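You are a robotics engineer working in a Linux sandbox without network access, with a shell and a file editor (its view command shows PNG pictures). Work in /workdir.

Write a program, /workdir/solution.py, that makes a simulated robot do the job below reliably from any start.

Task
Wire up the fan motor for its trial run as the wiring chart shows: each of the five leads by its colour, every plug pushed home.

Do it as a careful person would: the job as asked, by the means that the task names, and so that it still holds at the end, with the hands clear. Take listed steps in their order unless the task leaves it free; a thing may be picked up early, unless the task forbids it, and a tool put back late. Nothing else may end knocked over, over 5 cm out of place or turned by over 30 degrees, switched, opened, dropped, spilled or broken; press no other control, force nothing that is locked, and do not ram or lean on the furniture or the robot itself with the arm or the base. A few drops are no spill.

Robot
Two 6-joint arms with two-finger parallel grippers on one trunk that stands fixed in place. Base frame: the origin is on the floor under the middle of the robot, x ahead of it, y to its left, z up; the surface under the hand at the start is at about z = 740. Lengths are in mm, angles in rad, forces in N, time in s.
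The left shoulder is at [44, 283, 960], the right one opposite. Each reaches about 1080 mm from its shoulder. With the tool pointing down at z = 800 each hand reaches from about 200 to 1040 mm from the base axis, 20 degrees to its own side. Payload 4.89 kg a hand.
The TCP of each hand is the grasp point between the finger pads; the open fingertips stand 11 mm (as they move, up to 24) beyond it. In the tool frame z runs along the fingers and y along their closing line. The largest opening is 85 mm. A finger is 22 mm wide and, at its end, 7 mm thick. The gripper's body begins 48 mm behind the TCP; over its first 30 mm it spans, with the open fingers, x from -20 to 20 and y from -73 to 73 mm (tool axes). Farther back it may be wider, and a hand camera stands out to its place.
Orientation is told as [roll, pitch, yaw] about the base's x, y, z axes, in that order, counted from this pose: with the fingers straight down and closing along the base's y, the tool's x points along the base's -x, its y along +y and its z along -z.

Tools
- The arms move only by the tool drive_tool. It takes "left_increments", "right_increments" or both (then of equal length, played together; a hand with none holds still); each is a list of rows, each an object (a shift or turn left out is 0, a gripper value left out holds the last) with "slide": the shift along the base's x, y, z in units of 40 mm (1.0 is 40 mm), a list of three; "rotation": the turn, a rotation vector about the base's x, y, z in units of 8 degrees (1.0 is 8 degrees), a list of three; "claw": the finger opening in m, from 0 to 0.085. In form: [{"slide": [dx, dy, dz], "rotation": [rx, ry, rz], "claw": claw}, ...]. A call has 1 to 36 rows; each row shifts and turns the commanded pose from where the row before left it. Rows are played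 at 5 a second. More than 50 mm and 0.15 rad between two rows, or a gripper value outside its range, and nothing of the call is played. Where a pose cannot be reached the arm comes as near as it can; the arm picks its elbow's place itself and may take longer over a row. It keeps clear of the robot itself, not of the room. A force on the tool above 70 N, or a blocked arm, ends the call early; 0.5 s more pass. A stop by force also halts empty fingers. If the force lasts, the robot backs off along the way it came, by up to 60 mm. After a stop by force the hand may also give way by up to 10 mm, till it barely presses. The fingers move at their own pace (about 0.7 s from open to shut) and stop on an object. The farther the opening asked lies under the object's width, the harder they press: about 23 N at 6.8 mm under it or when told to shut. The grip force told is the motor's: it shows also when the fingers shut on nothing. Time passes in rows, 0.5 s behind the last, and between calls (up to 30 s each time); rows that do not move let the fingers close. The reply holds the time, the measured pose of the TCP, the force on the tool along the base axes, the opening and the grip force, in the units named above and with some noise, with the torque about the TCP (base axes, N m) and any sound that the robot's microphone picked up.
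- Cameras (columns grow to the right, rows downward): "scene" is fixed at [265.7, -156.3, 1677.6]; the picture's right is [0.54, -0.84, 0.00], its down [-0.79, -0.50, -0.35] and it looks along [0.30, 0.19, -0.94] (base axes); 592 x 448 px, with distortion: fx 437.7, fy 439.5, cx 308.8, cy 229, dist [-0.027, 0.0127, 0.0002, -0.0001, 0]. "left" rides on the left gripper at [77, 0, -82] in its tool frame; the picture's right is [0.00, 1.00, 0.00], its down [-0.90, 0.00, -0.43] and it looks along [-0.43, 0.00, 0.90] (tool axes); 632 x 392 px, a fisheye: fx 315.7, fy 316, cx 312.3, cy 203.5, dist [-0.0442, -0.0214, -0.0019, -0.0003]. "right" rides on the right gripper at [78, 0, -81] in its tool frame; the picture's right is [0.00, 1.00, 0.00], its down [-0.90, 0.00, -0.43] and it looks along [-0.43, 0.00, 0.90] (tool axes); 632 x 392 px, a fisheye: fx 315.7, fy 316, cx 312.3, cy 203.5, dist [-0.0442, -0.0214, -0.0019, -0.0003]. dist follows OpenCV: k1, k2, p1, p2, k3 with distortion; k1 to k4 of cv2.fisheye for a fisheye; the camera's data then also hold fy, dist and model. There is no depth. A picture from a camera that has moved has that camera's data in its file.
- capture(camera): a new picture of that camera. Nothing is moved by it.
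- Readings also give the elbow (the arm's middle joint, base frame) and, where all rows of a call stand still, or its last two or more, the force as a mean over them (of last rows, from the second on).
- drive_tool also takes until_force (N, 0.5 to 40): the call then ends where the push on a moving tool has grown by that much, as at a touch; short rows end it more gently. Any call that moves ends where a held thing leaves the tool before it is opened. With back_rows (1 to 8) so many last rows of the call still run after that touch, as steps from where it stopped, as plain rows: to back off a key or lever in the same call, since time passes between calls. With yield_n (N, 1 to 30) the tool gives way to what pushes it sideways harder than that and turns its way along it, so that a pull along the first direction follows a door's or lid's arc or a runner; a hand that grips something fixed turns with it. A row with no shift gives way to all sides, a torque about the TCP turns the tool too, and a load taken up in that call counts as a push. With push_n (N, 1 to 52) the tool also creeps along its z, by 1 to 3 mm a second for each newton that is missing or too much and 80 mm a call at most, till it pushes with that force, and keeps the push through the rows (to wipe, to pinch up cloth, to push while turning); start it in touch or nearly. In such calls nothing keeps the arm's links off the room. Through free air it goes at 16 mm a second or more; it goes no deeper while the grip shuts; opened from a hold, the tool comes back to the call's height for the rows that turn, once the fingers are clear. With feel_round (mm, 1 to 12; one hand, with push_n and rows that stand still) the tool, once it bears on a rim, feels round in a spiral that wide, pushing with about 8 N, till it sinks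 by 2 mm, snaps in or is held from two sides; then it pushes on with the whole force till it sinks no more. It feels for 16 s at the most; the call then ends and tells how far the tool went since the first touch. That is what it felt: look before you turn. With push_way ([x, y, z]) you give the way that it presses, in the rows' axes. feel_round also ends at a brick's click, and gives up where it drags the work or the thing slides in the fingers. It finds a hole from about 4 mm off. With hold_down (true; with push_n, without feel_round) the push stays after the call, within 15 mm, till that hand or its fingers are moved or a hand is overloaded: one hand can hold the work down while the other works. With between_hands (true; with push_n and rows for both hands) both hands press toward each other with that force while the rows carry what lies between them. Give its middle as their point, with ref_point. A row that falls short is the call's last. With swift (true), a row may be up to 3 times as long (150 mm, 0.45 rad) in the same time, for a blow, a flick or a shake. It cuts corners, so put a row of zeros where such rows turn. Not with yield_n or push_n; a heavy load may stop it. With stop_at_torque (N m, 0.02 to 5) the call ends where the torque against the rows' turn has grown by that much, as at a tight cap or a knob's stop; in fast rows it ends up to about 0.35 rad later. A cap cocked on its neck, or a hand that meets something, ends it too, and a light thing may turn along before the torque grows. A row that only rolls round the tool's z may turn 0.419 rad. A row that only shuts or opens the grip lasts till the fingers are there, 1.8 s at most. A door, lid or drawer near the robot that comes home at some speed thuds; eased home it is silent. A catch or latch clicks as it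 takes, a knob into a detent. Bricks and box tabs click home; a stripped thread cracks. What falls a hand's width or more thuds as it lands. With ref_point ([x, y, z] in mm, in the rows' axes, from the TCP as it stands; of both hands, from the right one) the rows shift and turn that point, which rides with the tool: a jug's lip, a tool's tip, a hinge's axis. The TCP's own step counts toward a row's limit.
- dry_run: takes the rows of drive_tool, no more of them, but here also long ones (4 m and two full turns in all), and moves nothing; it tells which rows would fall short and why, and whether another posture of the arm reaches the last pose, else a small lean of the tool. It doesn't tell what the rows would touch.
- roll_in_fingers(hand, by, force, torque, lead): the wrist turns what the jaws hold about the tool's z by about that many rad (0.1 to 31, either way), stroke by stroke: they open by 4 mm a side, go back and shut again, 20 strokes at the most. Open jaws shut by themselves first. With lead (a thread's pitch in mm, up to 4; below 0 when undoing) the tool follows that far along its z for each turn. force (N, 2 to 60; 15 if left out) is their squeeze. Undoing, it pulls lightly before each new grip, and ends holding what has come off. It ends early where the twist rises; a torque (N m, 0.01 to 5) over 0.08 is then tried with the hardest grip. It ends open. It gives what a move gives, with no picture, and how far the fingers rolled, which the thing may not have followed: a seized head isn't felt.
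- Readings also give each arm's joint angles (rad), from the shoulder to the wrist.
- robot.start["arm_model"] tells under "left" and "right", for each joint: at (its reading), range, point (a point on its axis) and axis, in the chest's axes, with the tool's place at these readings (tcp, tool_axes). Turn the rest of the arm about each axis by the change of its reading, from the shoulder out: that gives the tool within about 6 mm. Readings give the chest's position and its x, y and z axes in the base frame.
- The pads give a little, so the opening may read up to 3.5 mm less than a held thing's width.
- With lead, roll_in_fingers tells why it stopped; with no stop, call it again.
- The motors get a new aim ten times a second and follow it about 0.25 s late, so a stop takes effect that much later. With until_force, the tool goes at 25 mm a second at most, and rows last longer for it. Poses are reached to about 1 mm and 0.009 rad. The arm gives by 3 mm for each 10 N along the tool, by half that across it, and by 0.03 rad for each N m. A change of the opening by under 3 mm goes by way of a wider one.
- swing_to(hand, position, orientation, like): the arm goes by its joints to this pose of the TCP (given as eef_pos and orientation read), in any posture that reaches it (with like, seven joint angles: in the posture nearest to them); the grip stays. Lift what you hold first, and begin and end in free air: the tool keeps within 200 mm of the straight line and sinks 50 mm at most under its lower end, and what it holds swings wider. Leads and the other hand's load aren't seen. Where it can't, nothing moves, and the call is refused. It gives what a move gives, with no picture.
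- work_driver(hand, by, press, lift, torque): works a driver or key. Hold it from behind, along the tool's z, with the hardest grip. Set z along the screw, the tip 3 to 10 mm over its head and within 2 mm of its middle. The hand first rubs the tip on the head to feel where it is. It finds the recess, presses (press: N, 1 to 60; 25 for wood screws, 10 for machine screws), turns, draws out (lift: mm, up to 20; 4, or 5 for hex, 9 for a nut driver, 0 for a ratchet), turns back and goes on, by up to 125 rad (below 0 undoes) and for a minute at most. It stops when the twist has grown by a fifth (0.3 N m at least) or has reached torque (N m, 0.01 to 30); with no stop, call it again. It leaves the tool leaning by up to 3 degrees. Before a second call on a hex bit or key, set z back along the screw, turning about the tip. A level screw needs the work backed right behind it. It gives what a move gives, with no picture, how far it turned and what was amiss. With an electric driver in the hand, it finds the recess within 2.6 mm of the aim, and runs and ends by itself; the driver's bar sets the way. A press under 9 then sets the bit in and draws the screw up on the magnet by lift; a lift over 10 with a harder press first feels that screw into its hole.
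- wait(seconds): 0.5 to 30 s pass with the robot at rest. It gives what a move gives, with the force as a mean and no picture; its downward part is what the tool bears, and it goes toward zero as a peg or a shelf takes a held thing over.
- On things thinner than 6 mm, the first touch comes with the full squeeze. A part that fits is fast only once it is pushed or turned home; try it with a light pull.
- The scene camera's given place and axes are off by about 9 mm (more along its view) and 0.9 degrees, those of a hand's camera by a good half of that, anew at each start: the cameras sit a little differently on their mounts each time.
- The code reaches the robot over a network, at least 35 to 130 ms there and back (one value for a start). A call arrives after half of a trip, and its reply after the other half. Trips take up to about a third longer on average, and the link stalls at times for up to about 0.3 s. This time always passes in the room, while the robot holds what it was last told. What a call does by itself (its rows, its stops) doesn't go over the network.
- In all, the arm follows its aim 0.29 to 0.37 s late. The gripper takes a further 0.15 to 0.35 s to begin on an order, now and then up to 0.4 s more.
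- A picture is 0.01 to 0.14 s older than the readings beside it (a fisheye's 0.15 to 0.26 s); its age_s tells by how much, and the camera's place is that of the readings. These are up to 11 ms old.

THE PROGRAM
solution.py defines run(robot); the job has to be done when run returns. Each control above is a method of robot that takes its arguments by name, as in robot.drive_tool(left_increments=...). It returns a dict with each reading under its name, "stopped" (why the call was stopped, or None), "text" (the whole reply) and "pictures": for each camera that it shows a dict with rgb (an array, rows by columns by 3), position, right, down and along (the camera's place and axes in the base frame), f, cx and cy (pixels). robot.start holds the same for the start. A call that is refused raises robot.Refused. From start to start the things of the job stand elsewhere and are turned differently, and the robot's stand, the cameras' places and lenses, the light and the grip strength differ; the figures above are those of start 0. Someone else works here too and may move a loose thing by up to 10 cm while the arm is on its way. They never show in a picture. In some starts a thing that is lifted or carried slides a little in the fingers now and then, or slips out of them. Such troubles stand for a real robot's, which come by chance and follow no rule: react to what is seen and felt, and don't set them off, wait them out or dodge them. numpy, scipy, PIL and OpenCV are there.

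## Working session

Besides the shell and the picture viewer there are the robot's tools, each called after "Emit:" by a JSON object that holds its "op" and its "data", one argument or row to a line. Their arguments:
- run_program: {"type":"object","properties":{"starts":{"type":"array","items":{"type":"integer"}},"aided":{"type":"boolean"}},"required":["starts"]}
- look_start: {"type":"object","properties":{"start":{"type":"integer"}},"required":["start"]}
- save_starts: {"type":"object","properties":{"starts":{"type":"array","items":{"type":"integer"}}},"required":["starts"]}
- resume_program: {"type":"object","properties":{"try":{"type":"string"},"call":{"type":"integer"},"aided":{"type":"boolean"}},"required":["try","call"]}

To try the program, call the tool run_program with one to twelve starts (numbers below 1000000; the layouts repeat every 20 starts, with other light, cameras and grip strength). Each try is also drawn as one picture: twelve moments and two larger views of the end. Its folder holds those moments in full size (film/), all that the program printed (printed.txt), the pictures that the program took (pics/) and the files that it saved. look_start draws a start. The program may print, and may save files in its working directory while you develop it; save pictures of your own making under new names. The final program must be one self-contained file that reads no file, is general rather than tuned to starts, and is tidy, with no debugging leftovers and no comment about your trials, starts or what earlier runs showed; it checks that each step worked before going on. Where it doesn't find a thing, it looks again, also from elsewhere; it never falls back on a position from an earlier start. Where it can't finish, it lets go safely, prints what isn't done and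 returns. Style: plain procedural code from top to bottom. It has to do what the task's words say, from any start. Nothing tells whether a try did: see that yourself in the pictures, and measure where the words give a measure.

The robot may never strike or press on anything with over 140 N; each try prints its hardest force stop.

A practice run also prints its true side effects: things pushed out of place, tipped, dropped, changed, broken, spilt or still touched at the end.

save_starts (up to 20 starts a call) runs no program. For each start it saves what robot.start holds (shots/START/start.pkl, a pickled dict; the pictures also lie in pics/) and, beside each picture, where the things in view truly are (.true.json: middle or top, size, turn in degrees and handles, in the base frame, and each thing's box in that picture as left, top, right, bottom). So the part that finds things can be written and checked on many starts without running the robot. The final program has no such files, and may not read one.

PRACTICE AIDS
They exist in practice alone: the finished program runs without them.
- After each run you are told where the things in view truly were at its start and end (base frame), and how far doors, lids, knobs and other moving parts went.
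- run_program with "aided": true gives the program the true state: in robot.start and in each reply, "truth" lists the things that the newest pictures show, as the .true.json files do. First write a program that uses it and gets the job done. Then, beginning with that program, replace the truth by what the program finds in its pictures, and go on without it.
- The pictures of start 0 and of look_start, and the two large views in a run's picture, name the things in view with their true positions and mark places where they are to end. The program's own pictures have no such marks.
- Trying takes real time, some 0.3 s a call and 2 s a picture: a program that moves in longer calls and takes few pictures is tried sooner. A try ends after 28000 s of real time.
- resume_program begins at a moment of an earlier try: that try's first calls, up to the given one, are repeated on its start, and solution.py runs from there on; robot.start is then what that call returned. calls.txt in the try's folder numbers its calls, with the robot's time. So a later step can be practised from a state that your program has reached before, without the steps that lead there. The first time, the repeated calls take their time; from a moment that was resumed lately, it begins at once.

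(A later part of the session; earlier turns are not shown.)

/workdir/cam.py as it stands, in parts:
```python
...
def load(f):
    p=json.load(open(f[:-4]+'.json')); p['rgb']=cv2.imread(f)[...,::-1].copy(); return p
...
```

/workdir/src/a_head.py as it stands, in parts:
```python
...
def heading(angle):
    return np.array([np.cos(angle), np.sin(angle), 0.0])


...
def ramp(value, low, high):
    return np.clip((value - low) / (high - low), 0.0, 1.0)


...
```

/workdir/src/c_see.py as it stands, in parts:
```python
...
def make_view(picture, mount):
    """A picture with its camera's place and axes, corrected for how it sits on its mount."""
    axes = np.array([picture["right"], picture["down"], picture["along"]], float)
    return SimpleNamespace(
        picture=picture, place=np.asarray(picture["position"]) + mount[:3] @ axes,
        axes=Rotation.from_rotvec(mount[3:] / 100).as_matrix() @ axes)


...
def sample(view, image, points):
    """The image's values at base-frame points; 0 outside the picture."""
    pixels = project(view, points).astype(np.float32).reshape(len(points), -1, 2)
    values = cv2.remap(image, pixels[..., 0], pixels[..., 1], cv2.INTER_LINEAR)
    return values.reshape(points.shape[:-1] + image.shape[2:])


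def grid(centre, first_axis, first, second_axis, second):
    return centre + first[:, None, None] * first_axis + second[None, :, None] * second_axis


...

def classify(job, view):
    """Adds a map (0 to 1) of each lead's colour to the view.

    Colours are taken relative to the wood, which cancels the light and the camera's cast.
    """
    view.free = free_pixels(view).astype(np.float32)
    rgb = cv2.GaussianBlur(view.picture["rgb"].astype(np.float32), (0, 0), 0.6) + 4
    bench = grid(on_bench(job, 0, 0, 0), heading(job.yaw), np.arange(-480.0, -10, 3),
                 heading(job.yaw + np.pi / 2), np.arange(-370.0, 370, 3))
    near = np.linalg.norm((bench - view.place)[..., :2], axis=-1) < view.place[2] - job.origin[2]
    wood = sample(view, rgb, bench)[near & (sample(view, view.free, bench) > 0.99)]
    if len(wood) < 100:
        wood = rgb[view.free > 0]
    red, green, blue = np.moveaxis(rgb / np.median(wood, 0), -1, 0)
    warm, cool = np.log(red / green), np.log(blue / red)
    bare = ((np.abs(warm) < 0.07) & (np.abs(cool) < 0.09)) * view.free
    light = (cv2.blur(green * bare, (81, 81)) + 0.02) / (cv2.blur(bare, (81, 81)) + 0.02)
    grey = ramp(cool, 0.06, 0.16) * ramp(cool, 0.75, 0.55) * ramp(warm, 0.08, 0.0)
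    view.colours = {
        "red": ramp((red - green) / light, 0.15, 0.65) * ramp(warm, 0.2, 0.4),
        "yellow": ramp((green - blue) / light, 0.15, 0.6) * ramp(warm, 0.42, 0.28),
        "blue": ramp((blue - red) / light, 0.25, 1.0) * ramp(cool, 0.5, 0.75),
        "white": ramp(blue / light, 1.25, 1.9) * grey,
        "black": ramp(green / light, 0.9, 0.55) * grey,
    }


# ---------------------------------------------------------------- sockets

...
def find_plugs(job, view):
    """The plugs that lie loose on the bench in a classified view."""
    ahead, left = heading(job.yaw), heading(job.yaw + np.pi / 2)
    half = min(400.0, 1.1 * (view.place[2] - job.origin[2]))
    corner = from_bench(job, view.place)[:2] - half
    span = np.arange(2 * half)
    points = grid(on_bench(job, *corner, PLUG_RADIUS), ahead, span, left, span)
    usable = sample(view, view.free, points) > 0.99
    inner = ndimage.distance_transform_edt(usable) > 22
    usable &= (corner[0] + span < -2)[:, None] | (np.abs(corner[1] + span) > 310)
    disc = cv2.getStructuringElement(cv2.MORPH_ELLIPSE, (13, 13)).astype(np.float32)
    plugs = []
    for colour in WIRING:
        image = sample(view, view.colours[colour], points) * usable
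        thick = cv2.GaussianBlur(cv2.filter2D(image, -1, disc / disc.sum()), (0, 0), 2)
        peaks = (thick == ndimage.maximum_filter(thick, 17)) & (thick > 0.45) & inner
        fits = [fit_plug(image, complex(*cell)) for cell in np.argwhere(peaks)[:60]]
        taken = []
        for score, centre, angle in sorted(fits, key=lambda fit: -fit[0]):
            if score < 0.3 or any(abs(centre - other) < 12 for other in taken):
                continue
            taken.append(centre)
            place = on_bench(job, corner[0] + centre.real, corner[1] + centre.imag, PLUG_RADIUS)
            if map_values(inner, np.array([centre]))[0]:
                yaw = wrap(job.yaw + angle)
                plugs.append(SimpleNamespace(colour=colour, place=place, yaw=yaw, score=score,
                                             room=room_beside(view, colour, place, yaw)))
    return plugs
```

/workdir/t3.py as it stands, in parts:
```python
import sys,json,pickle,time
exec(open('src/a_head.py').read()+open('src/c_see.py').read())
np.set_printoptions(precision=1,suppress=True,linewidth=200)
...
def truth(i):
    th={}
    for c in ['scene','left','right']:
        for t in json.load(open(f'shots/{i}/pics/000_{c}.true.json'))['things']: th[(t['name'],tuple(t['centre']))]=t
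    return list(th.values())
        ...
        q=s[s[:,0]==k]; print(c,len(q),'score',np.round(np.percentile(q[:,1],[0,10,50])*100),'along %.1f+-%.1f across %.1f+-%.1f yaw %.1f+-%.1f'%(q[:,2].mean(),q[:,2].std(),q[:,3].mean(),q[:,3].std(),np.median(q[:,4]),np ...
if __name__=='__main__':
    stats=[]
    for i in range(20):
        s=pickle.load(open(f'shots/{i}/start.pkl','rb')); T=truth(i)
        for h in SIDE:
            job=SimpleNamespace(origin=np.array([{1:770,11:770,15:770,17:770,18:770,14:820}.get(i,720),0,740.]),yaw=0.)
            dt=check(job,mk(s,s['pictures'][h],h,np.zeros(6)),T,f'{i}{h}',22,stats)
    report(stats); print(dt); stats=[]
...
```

View /workdir/v/a.png

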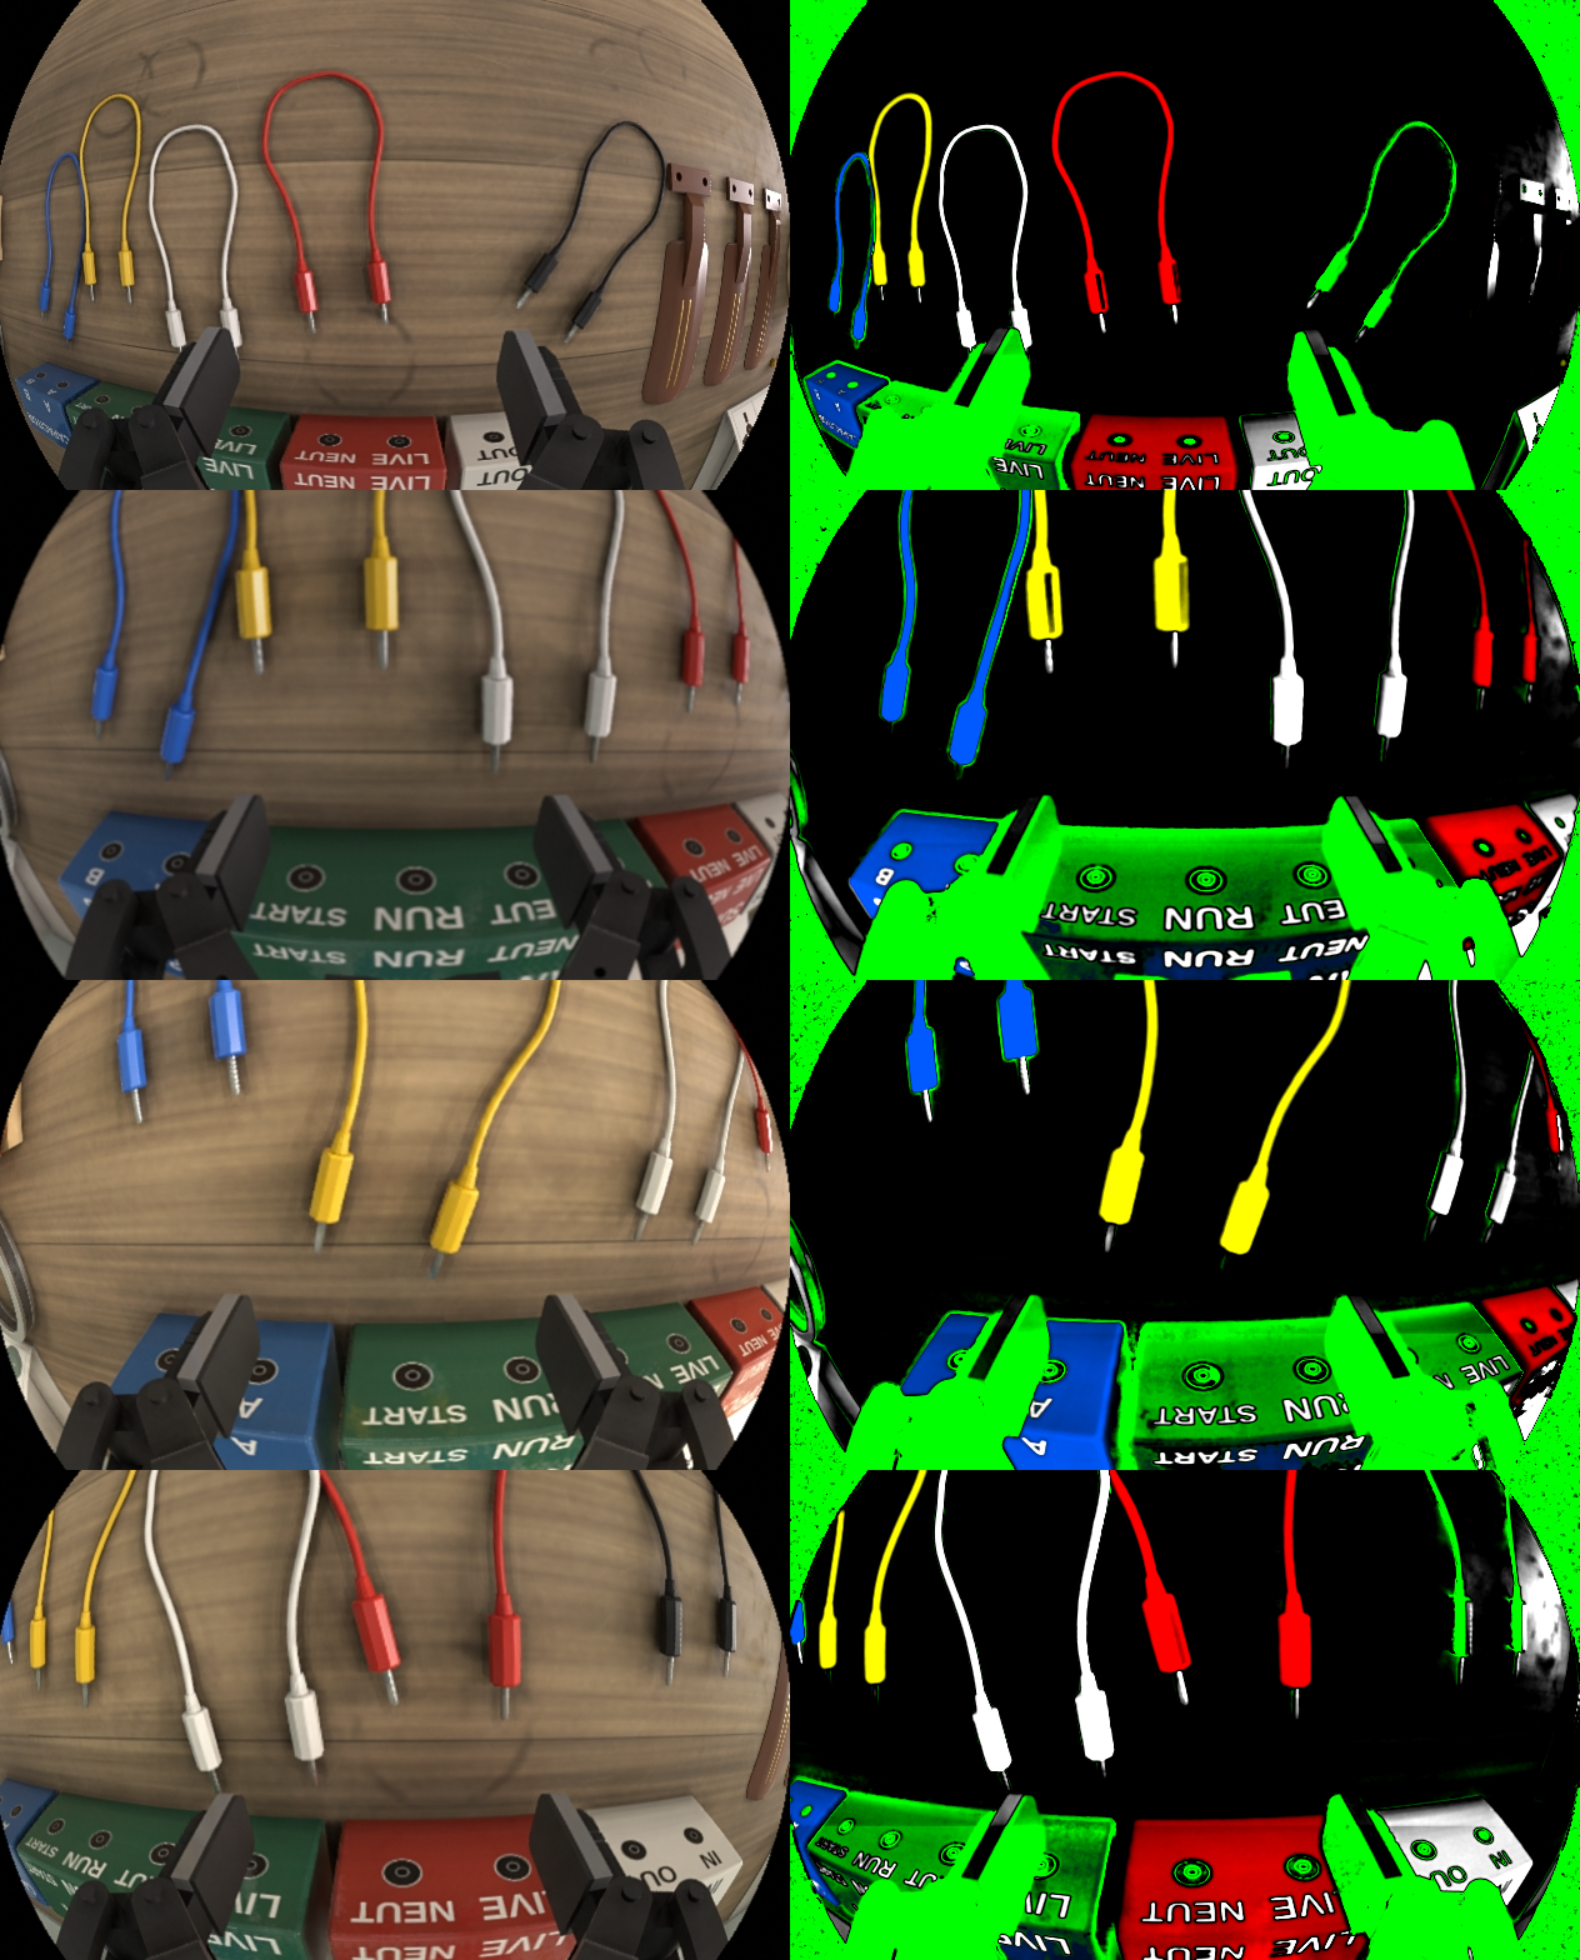

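```bash
cd /workdir && python3 - <<'E'
s=open('src/c_see.py').read()
a=s.index('    view.colours = {'); b=s.index('# ---------------------------------------------------------------- sockets')
s=s[:a]+'''    view.colours = {
        "red": half_height((red - green) / light * ramp(warm, 0.15, 0.3), 0.55),
        "yellow": half_height((green - blue) / light * ramp(warm, 0.42, 0.28), 0.55),
        "blue": half_height((blue - red) / light * ramp(cool, 0.45, 0.7), 0.9),
        "white": ramp(blue / light, 1.25, 1.9) * grey,
        "black": ramp(blue / light, 1.0, 0.65) * grey,
    }


'''+s[b:]
s=s.replace('''def classify(job, view):''','''def half_height(strength, least):
    """A map that falls off where a colour has half its strength nearby, so blur adds no width."""
    return ramp(strength / np.maximum(ndimage.maximum_filter(strength, 9), least), 0.3, 0.7)


def classify(job, view):''')
s=s.replace('''        image = sample(view, view.colours[colour], points) * usable
''','''        image = sample(view, view.colours[colour], points) * usable
        image = cv2.morphologyEx(image, cv2.MORPH_CLOSE, np.ones((5, 5)))
''')
s=s.replace("(thick > 0.45)","(thick > 0.55)").replace("score < 0.3 ","score < 0.4 ")
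open('src/c_see.py','w').write(s)
E
time python3 t3.py
```

```text
10
odd
('0left', 'MISS', 'black plug', [603.0, 288.0, 746.0], array([ 433.,  233., 1194.]))
('0left', 'MISS', 'blue plug', [585.0, -189.0, 746.0], array([ 433.,  233., 1194.]))
('4left', 'MISS', 'yellow plug', [621.0, -165.0, 746.0], array([ 564.,  250., 1160.]))
('4right', 'MISS', 'red plug', [606.0, 82.0, 746.0], array([ 587., -322., 1150.]))
('5left', 'MISS', 'blue plug', [569.0, -249.0, 746.0], array([ 455.,  176., 1197.]))
('6right', 'MISS', 'yellow plug', [645.0, -65.0, 746.0], array([ 569., -355., 1144.]))
('7left', 'MISS', 'yellow plug', [602.0, -98.0, 746.0], array([ 523.,  304., 1143.]))
('12right', 'MISS', 'red plug', [634.0, 126.0, 747.0], array([ 487., -270., 1181.]))
('14left', 'MISS', 'yellow plug', [709.0, -14.0, 746.0], array([ 460.,  317., 1148.]))
('18right', 'MISS', 'black plug', [647.0, 269.0, 746.0], array([ 461., -158., 1199.]))
613
210
false
(np.float32(0.8), '0right', 'blue', array([  -8., -198.]))
(np.float32(0.77), '0right', 'blue', array([  -7., -274.]))
(np.float32(0.75), '0right', 'red', array([-10.,  86.]))
(np.float32(0.7), '7left', 'yellow', array([-229.,  -93.]))
(np.float32(0.69), '0right', 'blue', array([  -7., -230.]))
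(np.float32(0.68), '1left', 'yellow', array([-190.,  -54.]))
(np.float32(0.66), '0right', 'black', array([  -9., -162.]))
(np.float32(0.66), '1left', 'yellow', array([-116.,  -51.]))
(np.float32(0.66), '17right', 'blue', array([  18., -317.]))
(np.float32(0.65), '1left', 'yellow', array([-175.,  -52.]))
outer
(np.float32(0.71), '8right', 'white', array([ -73., -530.]))
(np.float32(0.7), '3right', 'white', array([  50., -529.]))
(np.float32(0.7), '8left', 'white', array([-124.,  618.]))
(np.float32(0.68), '3right', 'white', array([   6., -465.]))
(np.float32(0.68), '13right', 'white', array([ -69., -584.]))
red 57 score [69. 78. 87.] along -1.5+-4.8 across -0.4+-4.7 yaw 0.5+-2.4 room [26. 30. 30.] dups 0
yellow 65 score [43. 60. 85.] along -0.9+-4.7 across -1.1+-4.5 yaw 0.5+-4.0 room [11. 11. 30.] dups 0
black 36 score [42. 50. 80.] along -1.2+-6.5 across -1.2+-2.9 yaw -0.1+-3.3 room [16.5 30.  30. ] dups 0
blue 42 score [81. 91. 94.] along -2.4+-4.7 across -0.2+-5.3 yaw 0.0+-1.2 room [8.  8.5 9. ] dups 0
white 72 score [60. 73. 85.] along -0.3+-5.0 across -0.6+-5.4 yaw 0.6+-3.0 room [ 9.5 30.  30. ] dups 0
2.6349055767059326
0 [720.1   6.4 740. ] 0.0012 {'left': array([ 0.4,  3.1,  6.4, -1. ,  0.3, -0.3]), 'right': array([ 5.4,  6.8,  0.7,  1.2, -0.5, -0.5])} 0.08 3.5
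7 [719.9   6.7 739.9] 0.0 {'left': array([ 7.4, -2.1, -1.3,  0.9, -0.6,  0.2]), 'right': array([-3.2,  5.4, -0.2,  0.8,  0.2,  0.6])} 0.11 3.9
8 [720.5  56.1 739.9] 0.0002 {'left': array([-2.3, -6.5,  5.4, -0.1, -0.7,  0.9]), 'right': array([-1.5,  4.3,  6.8,  0.1,  0.6, -0.1])} 0.1 4.8
14 [819.9  55.5 739.4] 0.0006 {'left': array([-2.1,  1.3,  3.7,  0.1, -0.7, -0.7]), 'right': array([  1.5,  -4. , -11.4,   0.3,  -1.5,  -0.7])} 0.08 4.1
17 [770.7 -43.6 739.3] 0.0006 {'left': array([ 1.6, -6.6,  5.2,  0.4,  0.1,  0. ]), 'right': array([-1.6, -2.3, -6.3,  0.1,  0.7, -0.2])} 0.11 3.8
18 [770.4  56.1 740. ] -0.0011 {'left': array([ 2. ,  0.7, -4.6,  0.1,  0. , -0.6]), 'right': array([ 2.1,  1. ,  1.1,  0.7, -0.6,  0.9])} 0.1 3.7
2
odd
('7left4', 'MISS', 'black plug', [602.0, 254.0, 746.0], array([ 554.,  138., 1033.]))
('7right3', 'MISS', 'blue plug', [665.0, -208.0, 746.0], array([587., -93., 912.]))
57
35
false
(np.float32(0.65), '0left4', 'black', array([-131.,  279.]))
(np.float32(0.61), '0left4', 'blue', array([-239., -186.]))
(np.float32(0.61), '18right4', 'red', array([-178.,  133.]))
(np.float32(0.59), '0left4', 'yellow', array([-161., -128.]))
(np.float32(0.58), '7left4', 'yellow', array([-242., -175.]))
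(np.float32(0.58), '7left4', 'yellow', array([-261., -170.]))
(np.float32(0.58), '17left4', 'yellow', array([-227., -112.]))
(np.float32(0.58), '17left4', 'yellow', array([-202., -109.]))
(np.float32(0.57), '8left4', 'blue', array([-218., -217.]))
(np.float32(0.57), '8left4', 'blue', array([-200., -218.]))
outer
(np.float32(0.84), '7left4', 'white', array([-118.,  447.]))
(np.float32(0.6), '8right4', 'red', array([-228., -485.]))
(np.float32(0.56), '18right4', 'red', array([-198., -497.]))
(np.float32(0.56), '18right4', 'red', array([-219., -494.]))
(np.float32(0.55), '8right4', 'red', array([-194., -442.]))
red 13 score [79. 82. 97.] along 0.3+-0.5 across 0.6+-0.6 yaw -0.1+-1.6 room [16. 30. 30.] dups 0
yellow 14 score [66. 70. 94.] along -0.1+-0.6 across 0.9+-0.5 yaw 0.8+-1.7 room [12.  17.4 30. ] dups 0
black 8 score [65. 68. 79.] along -0.9+-0.8 across -0.8+-1.3 yaw -0.1+-3.7 room [ 8.5 14.1 24. ] dups 0
blue 11 score [71. 78. 93.] along -0.2+-0.4 across 0.6+-0.5 yaw 0.1+-2.0 room [8.5 8.5 9.5] dups 0
white 8 score [75. 88. 96.] along 0.9+-0.3 across 1.8+-0.8 yaw 1.0+-2.3 room [10.  10.7 30. ] dups 0
real	2m12.129s
user	2m1.551s
sys	0m12.218s
```

```bash
cd /workdir && python3 - <<'E'
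import json,pickle
exec(open('t3.py').read().split("if __name__")[0])
for t in truth(0):
    if 'plug' not in t['name'] and 'lead' not in t['name']: print({k:t[k] for k in t if k in('name','centre','top_z','size')})
ims=[]
for i in (0,14):
    s=pickle.load(open(f'shots/{i}/start.pkl','rb'))
    v=make_view(s['pictures']['scene'],np.zeros(6))
    g=grid(np.array([0,0,740.]),-heading(0),np.arange(-1100.,-100,1.5),-heading(np.pi/2),np.arange(-700.,700,1.5))
    im=np.ascontiguousarray(sample(v,s['pictures']['scene']['rgb'],g)[...,::-1])
    for x in range(200,1100,100): r=int((1100-x)/1.5); cv2.line(im,(0,r),(40,r),(0,255,255)); cv2.putText(im,str(x),(45,r+4),0,.45,(0,255,255))
    ims.append(im)
cv2.imwrite('v/a.png',np.hstack(ims))
E
```

```text
{'name': 'wound stator', 'centre': [550.0, -445.0, 811.0], 'size': [120.0, 120.0, 137.0]}
```

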